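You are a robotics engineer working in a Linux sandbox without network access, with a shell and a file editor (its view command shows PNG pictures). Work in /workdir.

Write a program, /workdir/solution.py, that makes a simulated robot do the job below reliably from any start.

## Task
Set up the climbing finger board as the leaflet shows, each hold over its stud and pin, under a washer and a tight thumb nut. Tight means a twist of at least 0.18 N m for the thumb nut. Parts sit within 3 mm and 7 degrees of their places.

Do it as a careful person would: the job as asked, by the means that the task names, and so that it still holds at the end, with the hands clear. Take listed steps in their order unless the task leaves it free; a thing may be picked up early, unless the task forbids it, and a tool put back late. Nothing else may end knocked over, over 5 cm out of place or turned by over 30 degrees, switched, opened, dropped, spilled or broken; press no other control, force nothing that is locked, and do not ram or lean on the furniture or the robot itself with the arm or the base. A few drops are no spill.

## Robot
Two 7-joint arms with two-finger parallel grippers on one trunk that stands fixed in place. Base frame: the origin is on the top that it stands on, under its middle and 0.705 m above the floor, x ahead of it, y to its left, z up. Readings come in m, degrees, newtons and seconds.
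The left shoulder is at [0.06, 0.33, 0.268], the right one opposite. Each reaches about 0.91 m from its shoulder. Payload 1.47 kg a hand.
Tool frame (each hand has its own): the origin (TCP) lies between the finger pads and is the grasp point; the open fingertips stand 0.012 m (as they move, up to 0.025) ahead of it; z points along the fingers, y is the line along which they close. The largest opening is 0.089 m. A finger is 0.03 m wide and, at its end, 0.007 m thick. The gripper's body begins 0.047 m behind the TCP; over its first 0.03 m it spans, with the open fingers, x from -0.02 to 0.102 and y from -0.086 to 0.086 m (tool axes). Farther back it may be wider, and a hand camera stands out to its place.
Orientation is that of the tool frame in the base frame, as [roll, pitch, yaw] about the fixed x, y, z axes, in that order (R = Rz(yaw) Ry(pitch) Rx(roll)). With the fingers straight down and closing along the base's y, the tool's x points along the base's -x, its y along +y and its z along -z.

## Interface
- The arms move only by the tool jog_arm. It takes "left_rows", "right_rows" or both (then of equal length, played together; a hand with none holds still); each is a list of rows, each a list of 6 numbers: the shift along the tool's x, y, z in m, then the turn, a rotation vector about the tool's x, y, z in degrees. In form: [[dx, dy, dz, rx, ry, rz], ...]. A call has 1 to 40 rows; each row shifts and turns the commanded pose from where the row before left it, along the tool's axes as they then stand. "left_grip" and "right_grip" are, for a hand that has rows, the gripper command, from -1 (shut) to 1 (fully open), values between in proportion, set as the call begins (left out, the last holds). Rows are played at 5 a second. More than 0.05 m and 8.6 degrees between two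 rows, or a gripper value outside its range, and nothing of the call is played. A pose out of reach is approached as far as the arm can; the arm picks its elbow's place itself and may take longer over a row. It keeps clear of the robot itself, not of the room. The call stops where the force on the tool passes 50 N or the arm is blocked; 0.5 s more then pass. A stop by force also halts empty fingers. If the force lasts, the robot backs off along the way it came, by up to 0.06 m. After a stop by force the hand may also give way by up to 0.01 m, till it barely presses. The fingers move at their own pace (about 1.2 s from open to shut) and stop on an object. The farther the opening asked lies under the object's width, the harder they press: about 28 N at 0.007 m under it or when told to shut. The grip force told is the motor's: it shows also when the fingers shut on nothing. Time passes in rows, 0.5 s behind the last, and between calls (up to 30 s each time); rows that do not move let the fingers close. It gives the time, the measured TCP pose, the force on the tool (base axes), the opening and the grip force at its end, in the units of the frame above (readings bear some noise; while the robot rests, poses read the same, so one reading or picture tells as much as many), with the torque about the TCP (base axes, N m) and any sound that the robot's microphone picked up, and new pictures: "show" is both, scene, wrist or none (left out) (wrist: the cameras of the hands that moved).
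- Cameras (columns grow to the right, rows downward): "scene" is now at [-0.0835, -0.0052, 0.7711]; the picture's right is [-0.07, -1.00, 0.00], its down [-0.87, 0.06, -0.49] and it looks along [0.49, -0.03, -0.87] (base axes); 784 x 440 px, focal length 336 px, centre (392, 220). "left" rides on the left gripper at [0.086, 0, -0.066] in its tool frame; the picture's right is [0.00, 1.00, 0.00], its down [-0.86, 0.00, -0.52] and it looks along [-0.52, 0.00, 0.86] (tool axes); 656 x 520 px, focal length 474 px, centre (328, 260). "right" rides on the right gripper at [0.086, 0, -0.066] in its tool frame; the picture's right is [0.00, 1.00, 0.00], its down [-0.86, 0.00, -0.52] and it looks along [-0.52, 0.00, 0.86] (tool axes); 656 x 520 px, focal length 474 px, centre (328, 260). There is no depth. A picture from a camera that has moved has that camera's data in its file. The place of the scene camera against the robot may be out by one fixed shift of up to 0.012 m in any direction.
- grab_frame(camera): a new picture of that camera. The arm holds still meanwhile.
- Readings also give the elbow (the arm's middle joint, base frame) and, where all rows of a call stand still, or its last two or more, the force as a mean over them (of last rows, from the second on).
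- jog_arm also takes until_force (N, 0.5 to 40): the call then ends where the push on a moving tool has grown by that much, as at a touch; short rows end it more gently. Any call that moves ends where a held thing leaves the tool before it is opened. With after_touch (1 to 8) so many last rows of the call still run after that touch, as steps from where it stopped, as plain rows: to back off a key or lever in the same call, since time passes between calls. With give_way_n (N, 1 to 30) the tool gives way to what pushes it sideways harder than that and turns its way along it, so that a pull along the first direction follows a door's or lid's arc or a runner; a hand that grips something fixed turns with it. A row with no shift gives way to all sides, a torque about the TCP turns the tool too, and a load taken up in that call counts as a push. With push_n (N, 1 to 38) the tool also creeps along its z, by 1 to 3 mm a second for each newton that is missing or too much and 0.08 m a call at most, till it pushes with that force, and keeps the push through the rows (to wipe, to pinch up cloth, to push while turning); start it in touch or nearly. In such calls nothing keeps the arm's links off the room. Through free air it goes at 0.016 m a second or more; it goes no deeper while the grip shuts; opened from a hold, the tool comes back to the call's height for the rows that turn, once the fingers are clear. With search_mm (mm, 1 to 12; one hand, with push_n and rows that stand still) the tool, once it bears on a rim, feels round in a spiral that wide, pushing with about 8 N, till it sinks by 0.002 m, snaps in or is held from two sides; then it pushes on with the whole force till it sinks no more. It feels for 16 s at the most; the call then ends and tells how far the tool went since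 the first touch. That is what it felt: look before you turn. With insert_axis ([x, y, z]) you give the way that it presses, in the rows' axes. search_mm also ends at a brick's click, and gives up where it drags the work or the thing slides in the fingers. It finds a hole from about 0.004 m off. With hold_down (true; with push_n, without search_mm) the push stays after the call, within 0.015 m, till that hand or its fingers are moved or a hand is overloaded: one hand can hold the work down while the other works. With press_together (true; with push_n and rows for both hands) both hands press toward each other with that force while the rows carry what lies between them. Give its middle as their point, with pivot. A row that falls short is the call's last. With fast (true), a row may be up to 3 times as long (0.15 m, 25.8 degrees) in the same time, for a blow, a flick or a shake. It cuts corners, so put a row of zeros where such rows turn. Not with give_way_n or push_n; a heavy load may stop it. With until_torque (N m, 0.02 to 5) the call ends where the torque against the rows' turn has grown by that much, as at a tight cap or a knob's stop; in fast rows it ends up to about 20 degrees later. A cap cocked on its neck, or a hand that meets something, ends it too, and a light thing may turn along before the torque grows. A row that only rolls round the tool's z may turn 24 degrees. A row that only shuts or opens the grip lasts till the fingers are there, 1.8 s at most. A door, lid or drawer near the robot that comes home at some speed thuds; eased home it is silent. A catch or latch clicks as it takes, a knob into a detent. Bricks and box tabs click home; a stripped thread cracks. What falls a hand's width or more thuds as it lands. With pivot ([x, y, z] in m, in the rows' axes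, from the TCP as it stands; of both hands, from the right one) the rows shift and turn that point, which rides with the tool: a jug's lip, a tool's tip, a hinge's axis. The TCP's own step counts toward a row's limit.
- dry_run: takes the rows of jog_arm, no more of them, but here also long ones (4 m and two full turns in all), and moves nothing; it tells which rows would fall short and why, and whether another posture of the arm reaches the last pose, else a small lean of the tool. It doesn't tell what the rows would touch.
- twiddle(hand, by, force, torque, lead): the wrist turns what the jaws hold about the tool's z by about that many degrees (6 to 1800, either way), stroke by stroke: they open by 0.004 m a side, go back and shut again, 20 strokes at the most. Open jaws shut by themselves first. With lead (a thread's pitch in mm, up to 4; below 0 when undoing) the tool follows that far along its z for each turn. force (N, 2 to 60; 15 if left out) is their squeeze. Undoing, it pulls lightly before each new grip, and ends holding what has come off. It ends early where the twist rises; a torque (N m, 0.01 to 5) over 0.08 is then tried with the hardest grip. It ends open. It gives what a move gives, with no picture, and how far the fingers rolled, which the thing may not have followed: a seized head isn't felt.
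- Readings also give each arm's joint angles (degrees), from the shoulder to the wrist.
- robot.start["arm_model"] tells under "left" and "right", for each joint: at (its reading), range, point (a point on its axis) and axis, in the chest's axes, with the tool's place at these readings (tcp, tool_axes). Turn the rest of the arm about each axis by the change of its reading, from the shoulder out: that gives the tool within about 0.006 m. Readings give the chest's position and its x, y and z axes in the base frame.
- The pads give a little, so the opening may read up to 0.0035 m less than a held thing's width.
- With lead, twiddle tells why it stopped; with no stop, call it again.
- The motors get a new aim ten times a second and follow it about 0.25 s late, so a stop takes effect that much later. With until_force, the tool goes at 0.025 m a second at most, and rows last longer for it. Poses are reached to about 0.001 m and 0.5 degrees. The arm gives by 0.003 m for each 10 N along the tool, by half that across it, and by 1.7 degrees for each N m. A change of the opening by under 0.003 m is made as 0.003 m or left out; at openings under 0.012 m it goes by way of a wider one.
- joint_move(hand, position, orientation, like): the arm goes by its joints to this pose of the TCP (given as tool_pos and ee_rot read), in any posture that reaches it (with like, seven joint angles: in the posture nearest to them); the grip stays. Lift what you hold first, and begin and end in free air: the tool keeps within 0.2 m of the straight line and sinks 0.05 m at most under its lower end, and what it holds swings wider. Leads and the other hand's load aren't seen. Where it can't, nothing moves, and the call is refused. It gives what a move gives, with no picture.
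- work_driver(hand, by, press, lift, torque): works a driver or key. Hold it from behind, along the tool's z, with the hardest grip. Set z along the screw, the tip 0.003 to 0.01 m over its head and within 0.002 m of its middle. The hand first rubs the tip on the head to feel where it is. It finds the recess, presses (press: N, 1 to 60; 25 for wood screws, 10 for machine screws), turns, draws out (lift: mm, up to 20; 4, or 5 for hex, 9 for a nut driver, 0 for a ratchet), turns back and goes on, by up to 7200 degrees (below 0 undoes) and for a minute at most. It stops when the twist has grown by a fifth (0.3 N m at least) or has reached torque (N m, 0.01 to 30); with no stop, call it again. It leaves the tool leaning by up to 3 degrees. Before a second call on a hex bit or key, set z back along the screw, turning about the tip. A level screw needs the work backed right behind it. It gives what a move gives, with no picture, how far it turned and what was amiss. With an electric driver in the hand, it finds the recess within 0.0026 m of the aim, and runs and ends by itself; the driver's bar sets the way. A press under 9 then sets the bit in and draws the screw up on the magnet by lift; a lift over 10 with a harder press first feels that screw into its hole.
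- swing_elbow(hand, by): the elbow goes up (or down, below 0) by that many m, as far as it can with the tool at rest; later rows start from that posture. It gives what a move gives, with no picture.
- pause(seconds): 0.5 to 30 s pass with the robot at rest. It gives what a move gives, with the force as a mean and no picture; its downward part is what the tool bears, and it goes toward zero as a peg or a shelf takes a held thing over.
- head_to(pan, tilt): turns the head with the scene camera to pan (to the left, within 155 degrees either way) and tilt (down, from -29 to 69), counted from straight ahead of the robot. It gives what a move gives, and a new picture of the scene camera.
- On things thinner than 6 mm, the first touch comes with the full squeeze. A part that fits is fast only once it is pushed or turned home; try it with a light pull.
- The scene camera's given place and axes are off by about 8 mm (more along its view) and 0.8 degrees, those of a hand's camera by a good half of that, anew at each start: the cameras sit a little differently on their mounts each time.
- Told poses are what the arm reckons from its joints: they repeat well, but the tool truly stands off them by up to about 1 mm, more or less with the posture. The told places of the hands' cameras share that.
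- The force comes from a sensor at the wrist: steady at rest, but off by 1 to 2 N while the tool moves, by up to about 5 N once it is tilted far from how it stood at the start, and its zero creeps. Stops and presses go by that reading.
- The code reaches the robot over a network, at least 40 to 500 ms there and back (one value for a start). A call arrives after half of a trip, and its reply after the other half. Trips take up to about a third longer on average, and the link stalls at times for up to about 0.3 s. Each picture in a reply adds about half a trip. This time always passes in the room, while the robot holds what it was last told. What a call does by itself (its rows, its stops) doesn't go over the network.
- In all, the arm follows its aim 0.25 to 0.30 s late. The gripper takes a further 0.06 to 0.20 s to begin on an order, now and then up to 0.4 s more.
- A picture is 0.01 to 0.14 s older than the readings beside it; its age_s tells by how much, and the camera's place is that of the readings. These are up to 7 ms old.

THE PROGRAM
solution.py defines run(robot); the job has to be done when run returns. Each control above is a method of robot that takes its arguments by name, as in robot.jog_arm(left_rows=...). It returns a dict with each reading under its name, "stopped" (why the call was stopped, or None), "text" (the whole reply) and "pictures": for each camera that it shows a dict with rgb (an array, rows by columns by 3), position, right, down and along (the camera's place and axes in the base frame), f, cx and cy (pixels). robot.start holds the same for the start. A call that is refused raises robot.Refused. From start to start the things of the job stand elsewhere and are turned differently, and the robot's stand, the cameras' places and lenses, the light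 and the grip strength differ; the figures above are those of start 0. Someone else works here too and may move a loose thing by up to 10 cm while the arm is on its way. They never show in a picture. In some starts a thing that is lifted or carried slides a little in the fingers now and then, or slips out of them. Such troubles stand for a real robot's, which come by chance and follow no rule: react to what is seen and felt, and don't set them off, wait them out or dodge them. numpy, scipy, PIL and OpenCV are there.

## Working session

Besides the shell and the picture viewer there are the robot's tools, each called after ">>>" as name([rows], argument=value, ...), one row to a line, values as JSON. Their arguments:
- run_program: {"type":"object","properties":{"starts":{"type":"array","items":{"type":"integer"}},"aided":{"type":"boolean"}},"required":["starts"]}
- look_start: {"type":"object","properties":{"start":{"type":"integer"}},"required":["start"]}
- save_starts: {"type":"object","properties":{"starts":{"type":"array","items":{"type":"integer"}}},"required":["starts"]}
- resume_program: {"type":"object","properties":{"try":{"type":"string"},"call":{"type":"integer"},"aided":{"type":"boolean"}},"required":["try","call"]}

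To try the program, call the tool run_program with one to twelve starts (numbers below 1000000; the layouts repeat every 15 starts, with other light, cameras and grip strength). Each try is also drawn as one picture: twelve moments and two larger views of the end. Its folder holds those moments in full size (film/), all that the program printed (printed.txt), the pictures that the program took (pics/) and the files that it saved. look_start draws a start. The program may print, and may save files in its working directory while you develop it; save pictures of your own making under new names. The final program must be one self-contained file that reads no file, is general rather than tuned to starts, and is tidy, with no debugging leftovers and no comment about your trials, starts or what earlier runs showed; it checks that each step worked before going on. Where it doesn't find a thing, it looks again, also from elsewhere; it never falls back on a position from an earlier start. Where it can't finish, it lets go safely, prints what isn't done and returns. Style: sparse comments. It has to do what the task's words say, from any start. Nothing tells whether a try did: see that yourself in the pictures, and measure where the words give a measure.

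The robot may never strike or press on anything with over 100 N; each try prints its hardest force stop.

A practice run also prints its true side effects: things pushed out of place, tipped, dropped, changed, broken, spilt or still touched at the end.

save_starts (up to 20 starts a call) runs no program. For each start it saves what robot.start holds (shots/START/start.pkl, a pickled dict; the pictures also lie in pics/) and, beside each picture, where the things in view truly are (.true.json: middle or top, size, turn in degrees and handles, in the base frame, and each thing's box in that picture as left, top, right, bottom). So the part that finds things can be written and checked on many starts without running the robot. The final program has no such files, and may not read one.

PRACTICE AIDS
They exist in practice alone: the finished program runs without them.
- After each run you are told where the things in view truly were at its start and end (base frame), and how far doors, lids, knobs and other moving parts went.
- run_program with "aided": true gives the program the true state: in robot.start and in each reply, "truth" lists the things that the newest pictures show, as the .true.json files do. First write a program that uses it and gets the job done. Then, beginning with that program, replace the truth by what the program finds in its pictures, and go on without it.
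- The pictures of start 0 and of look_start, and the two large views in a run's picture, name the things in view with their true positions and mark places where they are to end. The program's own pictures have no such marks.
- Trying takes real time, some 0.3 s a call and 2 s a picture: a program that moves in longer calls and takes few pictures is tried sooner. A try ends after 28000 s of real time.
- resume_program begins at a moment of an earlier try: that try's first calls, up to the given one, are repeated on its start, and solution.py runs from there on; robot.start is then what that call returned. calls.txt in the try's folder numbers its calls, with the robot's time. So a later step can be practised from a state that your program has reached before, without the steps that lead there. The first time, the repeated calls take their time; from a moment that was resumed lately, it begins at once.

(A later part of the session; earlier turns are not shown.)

```bash
cd /workdir; wc -l src/*.py *.py; cat src/a_geom.py src/b_kin.py src/c_shapes.py
```

```text
  113 src/a_geom.py
  113 src/b_kin.py
  124 src/c_shapes.py
  131 src/d_view.py
   86 src/e0_fit.py
  208 src/e1_find.py
  130 src/f_room.py
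  283 src/g_arm.py
  169 src/h_survey.py
   59 ba.py
    6 ba2.py
   20 caps.py
    5 dev.py
   69 dv.py
   15 g.py
   36 hf.py
   32 hook.py
   18 kin0.py
   12 kin1.py
   21 ld.py
   39 lib0.py
   14 mont.py
   20 o.py
    8 solution.py
    8 t.py
 1739 total
"""Sets up the climbing finger board as its leaflet shows."""
from dataclasses import dataclass, field
from functools import lru_cache

import cv2
import numpy as np
from scipy import ndimage
from scipy.spatial import ConvexHull, cKDTree
from scipy.spatial.transform import Rotation

MM = 0.001
UP = np.array([0.0, 0.0, 1.0])


class Trouble(Exception):
    """A step went wrong in a way that a fresh attempt may mend."""


# ---------------------------------------------------------------- geometry

def turn(axis, degrees):
    """Rotation about a coordinate axis; takes arrays of angles."""
    a = np.radians(degrees)
    i, j = (axis + 1) % 3, (axis + 2) % 3
    R = np.zeros(np.shape(a) + (3, 3))
    R[..., axis, axis] = 1
    R[..., i, i] = R[..., j, j] = np.cos(a)
    R[..., j, i] = np.sin(a)
    R[..., i, j] = -np.sin(a)
    return R


def pose(R=None, p=(0, 0, 0)):
    T = np.eye(4)
    if R is not None:
        T[:3, :3] = R
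    T[:3, 3] = p
    return T


def flat_pose(x, y, z, yaw=0.0):
    return pose(turn(2, yaw), (x, y, z))


def inv(T):
    return pose(T[:3, :3].T, -T[:3, :3].T @ T[:3, 3])


def apply(T, points):
    return np.asarray(points) @ T[:3, :3].T + T[:3, 3]


def shifted(T, by):
    return pose(T[:3, :3], T[:3, 3] + by)


def nudged(T, x):
    """T shifted by x[:3] and turned about its origin by the rotation vector x[3:], in its parent's axes."""
    return pose(cv2.Rodrigues(np.asarray(x[3:6], float))[0] @ T[:3, :3], T[:3, 3] + x[:3])


def rotvec(R):
    return Rotation.from_matrix(R).as_rotvec()


def unit(v):
    return v / np.maximum(np.linalg.norm(v, axis=-1, keepdims=True), 1e-12)


def angle_between(a, b):
    return np.degrees(np.arccos(np.clip(unit(a) @ unit(b), -1, 1)))


def turn_between(A, B):
    return np.degrees(np.arccos(np.clip((np.sum(A[:3, :3] * B[:3, :3]) - 1) / 2, -1, 1)))


def distance(A, B):
    return np.linalg.norm(A[:3, 3] - B[:3, 3])


def heading(v):
    return np.degrees(np.arctan2(v[1], v[0]))


def wrapped(degrees):
    return (degrees + 180) % 360 - 180


def swing(a, b):
    """The least rotation that takes direction a to direction b."""
    axis = np.cross(a, b) + (1e-12, 0, 0)
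    return cv2.Rodrigues(axis / np.linalg.norm(axis) * np.radians(angle_between(a, b)))[0]


def hand_down(yaw, lean=0.0):
    """Tool axes with the camera's side heading yaw; a positive lean swings the fingers toward that side."""
    return turn(2, yaw) @ turn(0, 180) @ turn(1, lean)


def circle(radius, count, centre=(0, 0, 0)):
    a = (np.arange(count) + 0.5) * 2 * np.pi / count
    return np.c_[radius * np.cos(a), radius * np.sin(a), 0 * a] + centre


def rigid_fit(model, seen):
    """Flat pose that lays the model's points on the seen ones, and each point's miss."""
    a, b = model[:, 0] + 1j * model[:, 1], seen[:, 0] + 1j * seen[:, 1]
    spin = np.exp(1j * np.angle(np.vdot(a - a.mean(), b - b.mean())))
    shift = b.mean() - spin * a.mean()
    return flat_pose(shift.real, shift.imag, 0, np.degrees(np.angle(spin))), np.abs(spin * a + shift - b)


# ---------------------------------------------------------------- the arms' build

LINKS = np.array([[0, 0, 0], [0, 0, 0], [0, 0, .293], [.0525, 0, 0], [-.0775, 0, .3425], [0, 0, 0], [-.076, 0, .097]])
FLANGE_TO_TCP = 0.1497
FULL_OPENING = 0.089

# Joint frame, two ends and radius of the capsules that cover the left arm; the right one mirrors it.
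CAPSULES = [
    (1, (0, 0, 0), (0, -.06, 0), .05), (1, (0, -.08, .07), (0, -.075, .10), .068),
    (1, (0, -.045, .10), (0, -.03, .10), .06), (1, (0, 0, .10), (0, 0, .2), .051),
    (2, (0, 0, -.09), (.04, -.035, 0), .052), (3, (0, -.025, 0), (0, .085, 0), .047),
    (3, (0, .085, 0), (-.0775, .075, .085), .047), (3, (-.0775, .075, .085), (-.0775, 0, .09), .049),
    (3, (-.0775, 0, .09), (-.0775, 0, .2), .048), (4, (0, 0, -.14), (0, -.06, 0), .043),
    (5, (0, -.06, 0), (0, .03, 0), .043), (5, (0, .02, 0), (-.076, 0, -.01), .043),
    (5, (-.076, 0, -.02), (-.076, 0, .08), .043),
    (7, (0, 0, -.14), (0, 0, -.085), .042), (7, (.04, 0, -.115), (.09, 0, -.072), .022),
    (7, (-.045, 0, -.12), (-.045, 0, -.10), .025),
    (7, (0, -.062, -.058), (0, .062, -.058), .026), (7, (0, -.042, .002), (0, .042, .002), .023),
]


def beads(a, b, spacing=0.035):
    return np.linspace(a, b, int(np.linalg.norm(np.subtract(b, a)) / spacing) + 2)


def tip_reach(opening):
    """How far the fingertips stand ahead of the TCP; they swing on 55 mm links."""
    return 0.055 * np.sqrt(1 - ((opening - 0.018) / 0.11) ** 2) - 0.030


class Kinematics:
    def __init__(self, hand, start):
        model = start["arm_model"][hand]
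        self.sense = np.sign(model["axis"][0][2])
        self.shoulder = np.add(model["point"][0], start["chest position"])
        self.limits = np.array(model["range"], float)
        balls = [(k, c, r) for k, a, b, r in CAPSULES for c in beads(a, b)]
        self.link = np.array([b[0] for b in balls])
        self.centre = np.array([b[1] for b in balls]) * [1, -self.sense, 1]
        self.radius = np.array([b[2] for b in balls])

    def frames(self, q):
        """Origins and axes of the seven joint frames and the tool, for postures q of shape (n, 7)."""
        p, R = np.tile(self.shoulder, (len(q), 1)), np.tile(np.eye(3), (len(q), 1, 1))
        origins, axes = [], []
        for i in range(7):
            p = p + R @ LINKS[i]
            R = R @ (turn(1, q[:, i]) if i % 2 else turn(2, self.sense * q[:, i]))
            origins.append(p)
            axes.append(R)
        return np.stack(origins + [p + R[:, :, 2] * FLANGE_TO_TCP], 1), np.stack(axes + [R * [-1, -1, 1]], 1)

    def tool(self, q):
        p, R = self.frames(np.array([q], float))
        return pose(R[0, 7], p[0, 7])

    def balls(self, q):
        p, R = self.frames(q)
        return p[:, self.link] + np.einsum("nkij,kj->nki", R[:, self.link], self.centre)

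    def slack(self, q):
        """Degrees to the nearest joint limit, a stretched elbow counting as one."""
        return np.minimum(np.minimum(q - self.limits[:, 0], self.limits[:, 1] - q).min(-1), q[..., 3] - 28)

    def postures(self, T, wrist=np.arange(-171.0, 172, 3)):
        """All postures that reach T with the last joint at one of the given angles."""
        R6 = (T[:3, :3] * [-1, -1, 1]) @ turn(2, -self.sense * wrist)
        d = T[:3, 3] - T[:3, 2] * FLANGE_TO_TCP - R6 @ LINKS[6] - self.shoulder
        upper, fore = LINKS[2] + LINKS[3], LINKS[4]
        a, b = np.linalg.norm(upper), np.linalg.norm(fore)
        bend = ((d ** 2).sum(1) - a * a - b * b) / (2 * a * b)
        q4 = np.degrees(np.arccos(np.clip(bend, -1, 1))) + angle_between(upper, fore)
        R34 = turn(1, q4)
        w = unit(upper + R34 @ fore)
        t = np.cross([0, 1, 0], w)
        e, y6 = unit(d), R6[:, :, 1]
        along = (e * y6).sum(1)
        across = y6 - along[:, None] * e
        size = np.linalg.norm(across, axis=1) * (R34[:, :, 2] * t).sum(1)
        c = -(R34[:, :, 2] * w).sum(1) * along / np.where(np.abs(size) < 1e-9, 1e-9, size)
        ok = (np.abs(bend) < 1) & (np.abs(c) < 1)
        found = []
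        for side in (1, -1):
            s = side * np.sqrt(np.clip(1 - c * c, 0, 1))
            tw = c[:, None] * unit(across) + s[:, None] * np.cross(e, unit(across))
            R3 = np.stack([e, tw, np.cross(e, tw)], 2) @ np.stack([w, t, np.cross(w, t)], 1)
            M = (R3 @ R34).transpose(0, 2, 1) @ R6
            for flip in (1, -1):
                q = np.degrees(np.c_[
                    self.sense * np.arctan2(flip * R3[:, 1, 2], flip * R3[:, 0, 2]),
                    flip * np.arccos(np.clip(R3[:, 2, 2], -1, 1)),
                    self.sense * np.arctan2(flip * R3[:, 2, 1], -flip * R3[:, 2, 0]),
                    np.radians(q4),
                    self.sense * np.arctan2(-M[:, 0, 1], M[:, 1, 1]),
                    np.arctan2(-M[:, 2, 0], M[:, 2, 2]),
                    np.radians(wrist)])
                found.append(q[ok & (self.slack(q) > 0)])
        return np.vstack(found)

    def follow(self, q, T, steps=6):
        """Postures along the straight tool path to T with the least joint motion, from each of the postures q."""
        q, path = np.array(q, float), []
        for k in range(steps + 1):
            p, R = self.frames(q)
            axes = np.stack([R[:, i, :, 1] if i % 2 else self.sense * R[:, i, :, 2] for i in range(7)], 1)
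            J = np.concatenate([np.cross(axes, p[:, 7:] - p[:, :7]), axes], 2)
            miss = np.c_[T[:3, 3] - p[:, 7], rotvec(T[:3, :3] @ R[:, 7].transpose(0, 2, 1))]
            pull = np.linalg.solve(J.transpose(0, 2, 1) @ J + 1e-6 * np.eye(6), miss[:, :, None])
            q = q + np.degrees(J @ pull)[:, :, 0] / max(steps - k, 1)
            path.append(q)
        return np.stack(path, 1)


# ---------------------------------------------------------------- shapes (given in mm)

def lathe(profile, outline=circle(1, 36), at=(0, 0, 0)):
    """Vertices of an outline stacked at each (scale, height) of the profile."""
    return (np.vstack([outline * scale + UP * z for scale, z in profile]) + at) * MM


def block(x, y, z):
    return np.array([(a, b, c) for a in x for b in y for c in z]) * MM


def pebble(top, terms):
    """A hold's body from the scale of its flat top and the cosine terms of its outline's radius."""
    ring = circle(1, 48)
    radius = np.cos(np.outer(np.arctan2(ring[:, 1], ring[:, 0]), range(len(terms)))) @ terms
    taper = [(1 - (1 - top) * share, z) for share, z in ((0, 3), (0, 8), (0.085, 12), (0.46, 18), (1, 22))]
    return lathe([(0.977, 0)] + taper, ring * radius[:, None])


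@dataclass(eq=False)
class Shape:
    """Convex bodies with chamfered holes (x, y, radius, chamfer) through them, and smaller shapes fixed on them."""
    name: str
    colour: str
    bodies: list
    holes: list = field(default_factory=list)
    posts: list = field(default_factory=list)
    round: bool = False

    def __post_init__(self):
        self.points = np.vstack(self.bodies)
        self.height = self.points[:, 2].max()
        self.middle = (self.points.min(0) + self.points.max(0)) / 2
        self.size = np.linalg.norm(self.points - self.middle, axis=1).max()

    def outline(self, eye, spacing):
        """Points of the silhouette seen from the eye, with the normals of their tangent planes."""
        axes = swing(UP, self.middle - eye)

        def flat(points):
            seen = (points - eye) @ axes
            return (seen[:, :2] / seen[:, 2:] * 1000).astype(np.float32)

        hulls = [body[cv2.convexHull(flat(body), returnPoints=False)[:, 0]] for body in self.bodies]
        found = []
        for hull in hulls:
            sides = np.roll(hull, -1, 0) - hull
            ends = np.cumsum(np.linalg.norm(sides, axis=1))
            along = np.arange(spacing / 2, ends[-1], spacing)
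            k = np.searchsorted(ends, along)
            P = hull[k] + sides[k] - unit(sides[k]) * (ends[k] - along)[:, None]
            N = unit(np.cross(sides[k], P - eye))
            shown = np.ones(len(P), bool)
            for other in hulls:
                if other is not hull:
                    walls = np.cross(np.roll(other, -1, 0) - other, other - eye)
                    shown &= ((P - eye) @ walls.T).max(1) > 0
            found.append((P[shown], N[shown]))
        return found

    def rims(self, eye, spacing):
        """Like outline, for the visible rims of the holes."""
        face, inward = (self.height, -1) if eye[2] > self.height else (0.0, 1)
        found = []
        for x, y, radius, chamfer in np.array(self.holes) * MM:
            centre = np.array([x, y, face])
            if (eye[2] - face) * -inward < 0.3 * np.linalg.norm(eye - centre):
                continue
            out = circle(1, int(max(2 * np.pi * radius / spacing, 16)))
            P = centre + out * radius + UP * inward * chamfer
            through = P + (eye - P) * (chamfer / np.abs(eye[2] - P[:, 2:]))
            behind = np.linalg.norm(through - centre, axis=1) > radius + chamfer
            P[behind] = centre + out[behind] * (radius + chamfer)
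            N = unit(np.cross(np.cross(UP, out), P - eye))
            found.append((P, N * np.sign((N * out).sum(1))[:, None]))
        return found

    def edges(self, eye, spacing):
        """Groups of edge points with their normals and what lies inside them."""
        outline = self.outline(eye, spacing) if self.colour else []
        return ([(*edge, self.colour) for edge in outline] + [(*edge, "hole") for edge in self.rims(eye, spacing / 2)]
                + [edge for post in self.posts for edge in post.edges(eye, spacing)])


def post(profile, x, y, colour="post", holes=()):
    return Shape("post", colour, [lathe(profile, circle(1, 20), (x, y, 0))], list(holes))


BOARD_TOP, PIN_TOP, DOWEL_TOP, STUD_TOP = 26 * MM, 35.3 * MM, 38 * MM, 66 * MM
PEG_HOLES = [(x, y) for y in (-34, -80) for x in (-40, 0, 40)]
STUDS = [(-112, 50, 90), (112, 55, 180), (-112, -58, 0), (112, -50, -90)]    # with the heading of the pin
DOWEL_ROWS = (78, 26)
PIN_OFFSET, DOWEL_OFFSET = 21, 28
BOARD = Shape("board", None, [block((-160, 160), (-110, 110), (0, 26))], [(x, y, 13, 1.5) for x, y in PEG_HOLES],
              [post([(4, 26), (4, 65), (3, 66)], x, y) for x, y, _ in STUDS]
              + [post([(2.5, 26), (2.5, 33.7), (1, 35.3)], *(x, y) + PIN_OFFSET * turn(2, a)[:2, 0])
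                 for x, y, a in STUDS]
              + [post([(4, 26), (4, 37), (3, 38)], x, y) for y in DOWEL_ROWS for x in (-DOWEL_OFFSET, DOWEL_OFFSET)])

MAT = Shape("mat", "any", [block((-121, 121), (-168.5, 168.5), (0, 8.5))])
TRAY = Shape("tray", "any", MAT.bodies, posts=(
    [post([(18, 9), (18, 17)], x, 82, None, [(x, 82, 13, 0)]) for x in (-75, 0, 75)]
    + [post([(radius, 9), (radius, top)], x, -123, None)
       for x in (-87.5, -29.2, 29.2, 87.5) for radius, top in ((7.5, 16), (3.5, 24))]))
LEAFLET = Shape("leaflet", "any", [np.array([(x, y, z) for x in (-210, 210) for y, z in ((0, 5.5), (151, 265))]) * MM])

HOLD_FORMS = {
    "red": (0.72, (30.68, 4.9, 2.93, 3.4, 0.91, 0.42, 0.51)),
    "blue": (0.7, (30.02, 4.3, 7.19, 1.92, 1.5, 0.57, 0.38)),
    "yellow": (0.78, (29.15, 7.66, 2.65, 0.44, 0.3, -0.16, -0.12)),
    "green": (0.71, (29.19, 1.77, 8.95, 1.88, 2.21, 1.2, 0.76)),
}
HOLDS = {colour: Shape(f"{colour} hold", colour, [pebble(*form)], [(0, 0, 4.5, 1), (PIN_OFFSET, 0, 3, 1)])
         for colour, form in HOLD_FORMS.items()}
RUNGS = {colour: Shape(f"{colour} rung", colour, [block((-46, 46), (-12, 12), (0, height))],
                       [(-DOWEL_OFFSET, 0, 4.5, 1), (DOWEL_OFFSET, 0, 4.5, 1)])
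         for colour, height in (("dark", 20), ("pale", 14))}
WASHER = Shape("washer", "any", [lathe([(10.6, 0), (11, 0.4), (11, 3.6), (10.6, 4)])], [(0, 0, 5.2, 0)], round=True)
NUT = Shape("thumb nut", "black",
            [lathe([(14.2, 4.5), (14.7, 5), (14.7, 15.5), (14.4, 16)], circle(1, 6) @ turn(2, a)) for a in (0, 30)]
            + [lathe([(8, 0), (8.5, 0.5), (8.5, 5)])], [(0, 0, 4.5, 0)], round=True)
PEG = Shape("peg", "purple", [lathe([(11, 0), (12.5, 1.5), (12.5, 68.5), (11, 70)])], round=True)
```

```bash
cd /workdir; cat src/d_view.py src/e0_fit.py src/e1_find.py
```

```text
# ---------------------------------------------------------------- pictures

CAMERA_TILT = 31.14
MOUNT = pose(turn(1, -CAMERA_TILT) @ turn(2, 90), (0.0863, 0, -0.0663))

# Middle and half width of the hue in degrees, then the range of the saturation.
COLOURS = {"red": (1, 11, 0.38, 1.2), "yellow": (49, 11, 0.45, 1.2), "green": (130, 32, 0.3, 1.2),
           "blue": (216, 18, 0.4, 1.2), "purple": (267, 22, 0.25, 1.2), "dark": (17, 14, 0.22, 0.55)}


def ramp(x, low, high):
    return np.clip((x - low) / (high - low), 0, 1)


def finger_bodies(opening):
    """The two fingers as convex pieces in the tool's frame."""
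    tip, pad = tip_reach(opening) / MM, opening / 2 / MM
    pieces = [block((-16, 16), (pad, pad + 6), (tip - 38, tip)),
              block((-8, 8), (pad, pad + 12), (tip - 38, tip - 10)),
              np.vstack([block((-16, 16), (pad + 4, pad + 18), (tip - 38,)), block((-16, 16), (12, 28), (-75,))]),
              np.vstack([block((-9, 9), (pad + 4, pad + 18), (tip - 38,)),
                         block((-9, 9), (pad + 20, pad + 34), (tip - 61,))])]
    return pieces + [piece * [1, -1, 1] for piece in pieces]


class View:
    """One picture of a hand camera."""

    def __init__(self, picture, arm):
        self.rgb = np.ascontiguousarray(picture["rgb"][:, :, :3])
        self.f, self.centre = picture["f"], np.array([picture["cx"], picture["cy"]]) - 0.5
        axes = Rotation.from_matrix(np.c_[picture["right"], picture["down"], picture["along"]]).as_matrix()
        self.tool = pose(axes, picture["position"]) @ inv(MOUNT)
        self.arm, self.opening = arm, arm.opening
        self.smooth = cv2.GaussianBlur(self.rgb.astype(np.float32), (0, 0), 0.7)
        self.maps = {}
        self.covered = None

    @property
    def camera(self):
        return self.tool @ self.arm.mount

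    @property
    def eye(self):
        return self.camera[:3, 3]

    def project(self, points):
        p = apply(inv(self.camera), points)
        return self.centre + self.f * p[..., :2] / np.maximum(p[..., 2:], 0.005)

    def rays(self, pixels):
        flat = (np.asarray(pixels, float) - self.centre) / self.f
        return unit(np.concatenate([flat, np.ones_like(flat[..., :1])], -1) @ self.camera[:3, :3].T)

    def drop(self, pixels, z):
        """Where the pixels' rays meet the level z."""
        rays = self.rays(pixels)
        return self.eye + rays * (z - self.eye[2]) / np.minimum(rays[..., 2:], -0.05)

    def scale(self, point):
        """Pixels to the metre at a point."""
        return self.f / max(apply(inv(self.camera), point)[2], 0.03)

    def paint(self, bodies, T, grow=0):
        mask = np.zeros(self.rgb.shape[:2], np.uint8)
        for body in bodies:
            pixels = np.clip(self.project(apply(T, body)), -3000, 3000)
            cv2.fillConvexPoly(mask, cv2.convexHull(np.round(pixels * 8).astype(np.int32)), 1, shift=3)
        return cv2.dilate(mask, np.ones((2 * grow + 1,) * 2, np.uint8)) > 0

    def cover(self, bodies=(), T=np.eye(4), grow=3):
        """Leaves out what the fingers and the given bodies hide."""
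        if self.covered is None:
            self.covered = self.paint(finger_bodies(self.opening), self.tool, 6 if self.arm.calibrated else 45)
        if len(bodies):
            self.covered = self.covered | self.paint(bodies, T, grow)
        return self.covered

    def sample(self, image, pixels):
        grid = np.asarray(pixels, np.float32).reshape(len(pixels), -1, 2)
        values = cv2.remap(image, grid[..., 0], grid[..., 1], cv2.INTER_LINEAR, borderMode=cv2.BORDER_REPLICATE)
        return values.reshape(np.shape(pixels)[:-1] + image.shape[2:])

    def flattened(self, plane, low, high, step=MM):
        """The picture laid on the x-y plane of a frame between two corners, and which pixels of it were seen."""
        x, y = np.meshgrid(np.arange(low[0], high[0], step), np.arange(low[1], high[1], step))
        pixels = self.project(apply(plane, np.stack([x, y, 0 * x], -1)))
        return self.sample(self.smooth, pixels), self.shows(pixels)

    def shows(self, pixels, border=3):
        h, w = self.rgb.shape[:2]
        x, y = np.moveaxis(np.round(np.clip(pixels, -1, 9999)).astype(int), -1, 0)
        inside = (x >= border) & (x < w - border) & (y >= border) & (y < h - border)
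        return inside & ~self.cover()[np.clip(y, 0, h - 1), np.clip(x, 0, w - 1)]

    def likeness(self, colour):
        """From 0 to 1, how much each pixel has that colour."""
        if colour not in self.maps:
            hue, saturation, value = cv2.split(cv2.cvtColor(self.smooth / 255, cv2.COLOR_RGB2HSV))
            bright = np.percentile(value[::4, ::4], 70)
            if colour in COLOURS:
                middle, half, low, high = COLOURS[colour]
                like = (ramp(np.abs(wrapped(hue - middle)), half + 3, half - 3) * ramp(value, 0.04, 0.08)
                        * ramp(saturation, low - 0.06, low + 0.06) * ramp(saturation, high + 0.06, high - 0.06))
            elif colour == "black":
                like = ramp(value / bright, 0.58, 0.4) * ramp((saturation - 0.25) * value, 0.04, 0.01)
            else:
                like = ramp(value / bright, 0.6, 1.0) * ramp(saturation, 0.3, 0.15)
            self.maps[colour] = like.astype(np.float32)
        return self.maps[colour]

    def find_edges(self, pixels, normals, reach, inside):
        """Offset along each normal to the likeliest edge, and how distinct that edge is."""
        steps = np.arange(-reach - 2, reach + 2.1, 0.5)
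        lines = pixels[:, None] + normals[:, None] * steps[:, None]
        colours = self.sample(self.smooth, lines)
        slope = colours[:, 2:] - colours[:, :-2]
        light = ndimage.maximum_filter1d(colours.mean(2), 9, axis=1)[:, 1:-1] + 25
        rise = np.maximum(slope.mean(2), 0) if inside in ("hole", "post") else np.sqrt((slope ** 2).mean(2))
        peak = (rise[:, 1:-1] >= rise[:, :-2]) & (rise[:, 1:-1] > rise[:, 2:])
        distinct = (rise / light)[:, 2:-2] * peak[:, 1:-1]
        if inside not in ("hole", "post", "any"):
            like = self.sample(self.likeness(inside), lines)
            distinct = distinct * (0.05 + 0.95 * like[:, :-6] * (1 - 0.85 * like[:, 6:]))
        offsets = steps[3:-3]
        k = (np.sqrt(np.minimum(distinct, 0.3)) / (1 + (offsets / reach) ** 2)).argmax(1)
        i = np.arange(len(k))
        a, b, c = rise[i, k + 1], rise[i, k + 2], rise[i, k + 3]
        return offsets[k] + 0.25 * (a - c) / np.minimum(a - 2 * b + c, -1e-6), ramp(distinct[i, k], 0.012, 0.04)


# ---------------------------------------------------------------- fitting shapes to pictures

LOOSE = (20, 20, 20, 40, 40, 40)    # doubts about a pose: shifts in mm, then turns in degrees


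@dataclass(eq=False)
class Fit:
    pose: np.ndarray
    score: float    # the share of the edges in view that were found where they belong
    seen: float    # the share of the edges that were in view
    holes: float    # the score of the holes' rims alone

    @property
    def merit(self):
        return self.score + 0.5 * self.holes

    @property
    def convincing(self):
        return self.score > 0.55


def doubt_weights(doubts):
    return 1 / np.r_[np.array(doubts[:3]) * MM, np.radians(doubts[3:])]


def match_edges(shape, T, view, reach):
    """For each edge point in view: place, change of its pixel offset per metre, offset, weight, and if of a hole."""
    camera = view.camera
    spacing = max(3, reach / 2) / view.scale(apply(T, shape.middle))
    groups = shape.edges(apply(inv(T), view.eye), spacing)
    found, total = [np.zeros((0, 9))], sum(len(group[0]) for group in groups)
    for inside in {group[2] for group in groups}:
        P = apply(T, np.vstack([group[0] for group in groups if group[2] == inside]))
        N = np.vstack([group[1] for group in groups if group[2] == inside]) @ T[:3, :3].T
        pixels, depth = view.project(P), (P - view.eye) @ camera[:3, 2]
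        shown = view.shows(pixels) & (depth > 0.03)
        if shown.any():
            P, N, across = P[shown], N[shown], N[shown] @ camera[:3, :2]
            offset, weight = view.find_edges(pixels[shown], unit(across), reach, inside)
            gain = N * (view.f / depth[shown] / np.linalg.norm(across, axis=1))[:, None]
            found.append(np.c_[P, gain, offset, weight, np.full(len(P), inside == "hole")])
    return np.vstack(found), total


def fit(shape, T, views, doubts=LOOSE, axes=np.eye(3), reaches=(10, 6, 4, 2.5, 2), calibrate=False):
    """Lays a shape's edges on those of the pictures. Each picture may be a little off its told place.

    With calibrate, the mount of the camera that took them is found as well.
    """
    first, arm = T, views[0].arm
    count = 14 + 3 * len(views)    # pose, mount, bloom of outlines and of holes, shifts of the pictures
    prior = np.diag(np.r_[doubt_weights(doubts), doubt_weights((5, 5, 5, 0.6, 0.6, 0.6)) * (1 if calibrate else 1e4),
                          1 / 0.25, 1 / 0.25, np.full(count - 14, 1 / (0.3 * MM if len(views) > 1 else 1e-6))])
    prior[:6, :6] = prior[:6, :6] @ np.kron(np.eye(2), axes.T)
    for reach in reaches:
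        centre = apply(T, shape.middle)
        J, matches, total = [], [], 0
        for k, view in enumerate(views):
            found, size = match_edges(shape, T, view, reach)
            P, gain = found[:, :3], found[:, 3:6]
            rows = np.zeros((len(found), count))
            rows[:, :6] = np.c_[gain, np.cross(P - centre, gain)]
            rows[:, 6:12] = -np.c_[gain @ view.tool[:3, :3], np.cross(P - view.eye, gain) @ view.tool[:3, :3]]
            rows[:, 12:14] = np.c_[1 - found[:, 8], found[:, 8]]
            rows[:, 14 + 3 * k:17 + 3 * k] = gain
            J.append(rows)
            matches.append(found)
            total += size if len(found) else 0
        J, (offset, weight, hole) = np.vstack(J), np.vstack(matches)[:, 6:].T
        if len(J) < 12:
            return Fit(T, 0.0, 0.0, 0.0)
        astray = np.r_[centre - apply(first, shape.middle), rotvec(T[:3, :3] @ first[:3, :3].T),
                       arm.mount[:3, 3] - MOUNT[:3, 3], rotvec(arm.mount[:3, :3] @ MOUNT[:3, :3].T),
                       np.zeros(count - 12)]
        astray[6:12] *= calibrate
        x, stiffness = np.zeros(count), prior.T @ prior
        for width in np.array([4, 2, 1, 1]) * max(reach / 4, 0.6):
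            w = weight / (1 + ((offset - J @ x) / width) ** 2) ** 2 / max(reach / 2, 1) ** 2
            x = np.linalg.solve(J.T @ (J * w[:, None]) + stiffness, J.T @ (w * offset) - stiffness @ astray)
        T = nudged(T @ pose(p=shape.middle), x[:6]) @ pose(p=-shape.middle)
        if calibrate:
            arm.mount = nudged(arm.mount, x[6:12])
    good = weight * ramp(np.abs(offset - J @ x), 1.4, 0.7)
    return Fit(T, good.mean(), len(good) / total, (good @ hole + 4 * good.mean()) / (hole.sum() + 4))


# ---------------------------------------------------------------- finding things

LEVELS = np.array([0, 9, 26]) * MM    # table, tray or mat, board
FLAT = (20, 20, 1, 0.2, 0.2, 20)
WIDE_REACHES = (16, 12, 8, 5, 3, 2)


def from_above(view, z):
    """The picture laid on the level z at one pixel to the mm, which pixels were seen, and its corner."""
    h, w = view.rgb.shape[:2]
    corners = np.clip(view.drop([(0, 0), (w, 0), (0, h), (w, h)], z), view.eye - 0.4, view.eye + 0.4)
    low, high = corners.min(0), corners.max(0) + 0.02
    image, seen = view.flattened(flat_pose(0, 0, z), low, high)
    return image, seen, np.r_[low[:2], z]


def peaks(response, seen, radius, least, corner):
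    clear = cv2.erode(seen.astype(np.uint8), np.ones((2 * radius + 1,) * 2, np.uint8)) > 0
    y, x = np.nonzero((response == ndimage.maximum_filter(response, 2 * radius + 1)) & (response > least) & clear)
    order = np.argsort(-response[y, x])
    return (corner + np.c_[x, y, 0 * x] * MM)[order]


def kernel_grid(radius):
    x, y = np.meshgrid(*[np.arange(-radius, radius + 1)] * 2)
    return np.hypot(x, y), np.arctan2(y, x)


def dark_discs(view, z, radius):
    """Middles of the discs on the level z that are darker than all sides around them."""
    image, seen, corner = from_above(view, z)
    light = np.log(image.mean(2) + 15)
    r, angle = kernel_grid(int(1.25 * radius + 4))
    mean = lambda mask: cv2.filter2D(light, -1, mask / mask.sum())
    ring = (r > radius + 1) & (r < 1.25 * radius + 4)
    around = np.min([mean(ring & (np.cos(angle - a) > 0.6)) for a in np.arange(6) * np.pi / 3], 0)
    return peaks(around - mean(r < radius), seen, radius, 0.15, corner)


def washer_rings(view, z):
    """Middles of the places on the level z with round edges of a washer's two sizes."""
    image, seen, corner = from_above(view, z)
    light = np.log(image.mean(2) + 15)
    gx, gy = (cv2.Sobel(light, -1, *order) / 8 for order in ((1, 0), (0, 1)))
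    size = gx ** 2 + gy ** 2 + 0.015 ** 2
    r, angle = kernel_grid(14)
    roundness = []
    for radius in (11, 5):
        ring = np.exp(-((r - radius) / 1.2) ** 2)
        roundness.append((cv2.filter2D((gx ** 2 - gy ** 2) / size, -1, ring * np.cos(2 * angle))
                          + cv2.filter2D(2 * gx * gy / size, -1, ring * np.sin(2 * angle))) / ring.sum())
    return peaks(np.minimum(*roundness) + 0.3 * np.maximum(*roundness), seen, 8, 0.45, corner)


def pairs(points, apart, tolerance):
    """Middle and heading of each two points that lie so far apart."""
    return [((a + b) / 2, heading(b - a)) for i, a in enumerate(points) for b in points[:i]
            if abs(np.linalg.norm(b - a) - apart) < tolerance]


def best_fit(shape, guesses, views, **options):
    fits = [fit(shape, T, views, **options) for T in guesses]
    return max(fits, key=lambda f: f.merit, default=None)


def find_board(view):
    spots = dark_discs(view, BOARD_TOP, 13)[:30]
    holes = np.array(PEG_HOLES) * MM
    guesses = []
    for middle, yaw in pairs(spots, 80 * MM, 6 * MM):
        for way in (yaw, yaw + 180):
            T = flat_pose(*middle[:2], 0, way) @ flat_pose(*-holes[1], 0)
            miss, k = cKDTree(spots[:, :2]).query(apply(T, np.c_[holes, np.zeros(6)])[:, :2])
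            if (miss < 7 * MM).sum() >= 5:
                guesses.append(rigid_fit(holes[miss < 7 * MM], spots[k[miss < 7 * MM]])[0])
    found = best_fit(BOARD, guesses, [view], doubts=(10, 10, 8, 1, 1, 3), reaches=(8, 5, 3, 2))
    return found.pose if found and found.holes > 0.6 and found.score > 0.5 else None


def find_panels(shape, views, count=4):
    """The likeliest places, best first, of a large shape whose level edges show as straight lines."""
    corners = shape.points[shape.points[:, 2] == (shape.height if shape is not LEAFLET else shape.points[:, 2].min())]
    sides = [(a, b) for a in corners for b in corners if np.count_nonzero(a != b) == 1]
    face = shape.points[shape.points[:, 2] > 0][[0, 1, 3, 2, 0]]
    border = np.vstack([np.linspace(a, b, 14)[1:-1] for a, b in zip(face, face[1:])])
    guesses, nearness = [], []
    for view in views:
        canvas = np.ones(view.rgb.shape[:2], np.uint8)
        for channel in (0, 2):
            lines = cv2.createLineSegmentDetector().detect(np.ascontiguousarray(view.rgb[:, :, channel]))[0]
            for ends in [] if lines is None else lines.reshape(-1, 2, 2):
                p, q = view.drop(ends, corners[0, 2])
                if np.linalg.norm(ends[1] - ends[0]) > 25:
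                    cv2.line(canvas, *map(tuple, np.round(ends).astype(int)), 0)
                if 0.04 < np.linalg.norm(q - p) < 0.45:
                    for start, end in ((p, q), (q, p)):
                        guesses += [flat_pose(*start[:2], 0, heading(end - start) - heading(b - a))
                                    @ flat_pose(*-a[:2], 0) for a, b in sides]
        nearness.append(ramp(cv2.distanceTransform(canvas, cv2.DIST_L2, 3), 8, 2).astype(np.float32))
    if not guesses:
        return []
    guesses = np.array(guesses)
    points = np.einsum("nij,kj->nki", guesses[:, :3, :3], border) + guesses[:, None, :3, 3]
    hits, tries = 0, 8
    for view, near in zip(views, nearness):
        pixels = view.project(points)
        shown = view.shows(pixels)
        hits = hits + (view.sample(near, pixels) * shown).reshape(-1, 4, 12).sum(2)
        tries = tries + shown.reshape(-1, 4, 12).sum(2)
    merit, middles, fits = np.sqrt(hits / tries).sum(1), points.mean(1), []
    for _ in range(count):
        k = merit.argmax()
        fits.append(fit(shape, guesses[k], views, (10, 10, 0.5, 0.02, 0.02, 3), reaches=(10, 6, 3, 2)))
        merit[np.linalg.norm(middles - middles[k], axis=1) < 0.015] = 0
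    return sorted(fits, key=lambda f: -f.score)


def resting_turns(shape):
    """Ways in which a part may lie."""
    yaws = np.arange(0, 360, 15 if shape.size > 0.03 else 30)
    if shape is PEG:
        return [np.eye(3)] + [turn(2, yaw) @ turn(1, tilt) for tilt in (25, 50, 70, 90) for yaw in yaws]
    if shape is NUT:
        return ([turn(1, tilt) @ turn(2, spin) for tilt in (0, 180) for spin in (0, 15)]
                + [turn(2, yaw) @ turn(1, tilt) for tilt in (20, 45, 90, 150) for yaw in yaws])
    rolls = (0, 90) if shape in RUNGS.values() else (0, 180)
    return [turn(2, yaw) @ turn(0, roll) for roll in rolls for yaw in yaws]


def colour_guesses(shape, view, pixel, views, count):
    """Poses at the pixel that put most of the part on its colour in all views, each unlike the others."""
    turns = np.array(resting_turns(shape))
    hull = shape.points[ConvexHull(shape.points).vertices] - shape.middle
    probes = hull[(hull / np.ptp(hull, axis=0) @ np.vstack([circle(1, 10) + UP * z for z in (-1, 1)]).T).argmax(0)]
    probes = np.einsum("nij,kj->nki", turns, np.vstack([0.92 * probes, 0.6 * probes[::2]]))
    heights = LEVELS[:, None] - (hull @ turns[:, 2].T).min(0)
    aside = np.vstack([np.zeros(3), circle(0.15 * shape.size, 6)])
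    middles = view.drop(pixel, heights[..., None])[None] + aside[:, None, None]
    hits, tries = 0, 3
    for other in views:
        pixels = other.project(middles[..., None, :] + probes).reshape(-1, probes.shape[1], 2)
        shown = other.shows(pixels)
        hits = hits + (other.sample(other.likeness(shape.colour), pixels) * shown).sum(1)
        tries = tries + shown.sum(1)
    merit = (hits / tries).reshape(-1, len(turns))
    middles, best, guesses = middles.reshape(-1, len(turns), 3), merit.max(0), []
    while len(guesses) < count and best.max() > max(0.45, merit.max() - 0.15):
        k = best.argmax()
        guesses.append(pose(turns[k], middles[merit[:, k].argmax(), k] - turns[k] @ shape.middle))
        alike = turns[:, :, 2] @ turns[k, :, 2] if shape.round else ((turns * turns[k]).sum((1, 2)) - 1) / 2
        best[(np.abs(alike) if shape is PEG else alike) > 0.8] = 0
    return guesses


def guesses_in(shape, view, views, known):
    """For each spot of the view that may be such a part and is not yet explained, the poses worth fitting."""
    def unexplained(point):
        pixel = view.project(point)
        return all(np.linalg.norm(view.project(apply(f.pose, shape.middle)) - pixel) > 0.012 * view.scale(point)
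                   for f in known)

    if shape is WASHER:
        for point in filter(unexplained, washer_rings(view, 20 * MM)[:12]):
            yield [flat_pose(*view.drop(view.project(point), z + shape.height)[:2], z)
                   for z in np.r_[LEVELS, 16 * MM, 48 * MM]]
        return
    if shape in RUNGS.values():
        spots = dark_discs(view, 30 * MM, 4)[:40]
        for middle, yaw in pairs(spots, 2 * DOWEL_OFFSET * MM, 5 * MM):
            if unexplained(middle) and view.sample(view.likeness(shape.colour), view.project([middle]))[0] > 0.3:
                yield [flat_pose(*view.drop(view.project(middle), z + shape.height)[:2], z, yaw) for z in LEVELS]
    mask = (view.likeness(shape.colour) > 0.5) & ~view.cover()
    for _ in range(2 if shape.round else 1):
        for f in known:
            mask &= ~view.paint(shape.bodies, f.pose, 4)
        blobs = cv2.morphologyEx(mask.astype(np.uint8), cv2.MORPH_OPEN, np.ones((5, 5), np.uint8))
        _, _, stats, pixels = cv2.connectedComponentsWithStats(blobs)
        before = len(known)
        for area, pixel in zip(stats[1:, cv2.CC_STAT_AREA], pixels[1:]):
            point = view.drop(pixel, 0.025)
            share = area / view.scale(point) ** 2 / (np.ptp(shape.points[:, :2], axis=0).prod())
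            if 0.35 < share < (9 if shape is PEG else 2.5) and unexplained(point):
                yield colour_guesses(shape, view, pixel, views, 2 if shape is PEG else 5)
        if len(known) == before:
            break


def find_parts(shape, views, others=()):
    """Fits, best first, of the parts of one kind that at least two views show, besides those at the other poses."""
    known = [Fit(T, 9, 1, 1) for T in others]
    for view in views:
        for guesses in guesses_in(shape, view, views, known):
            if not guesses:
                continue
            middle = apply(guesses[0], shape.middle)
            showing = [v for v in views if v.shows(v.project(middle))]
            if len(showing) < 2:
                continue
            found = best_fit(shape, guesses, showing, doubts=(10, 10, 6, 15, 15, 20), reaches=(12, 8, 5, 3, 2))
            found = fit(shape, found.pose, showing, reaches=(4, 2.5, 2))
            middle = apply(found.pose, shape.middle)
            twins = [f for f in known if np.linalg.norm(apply(f.pose, shape.middle) - middle) < 0.015]
            if found.convincing and -3 * MM < apply(found.pose, shape.points)[:, 2].min() < 0.07:
                if all(found.merit > f.merit for f in twins):
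                    known[:] = [f for f in known if f not in twins] + [found]
    return sorted(known[len(others):], key=lambda f: -f.merit)
```

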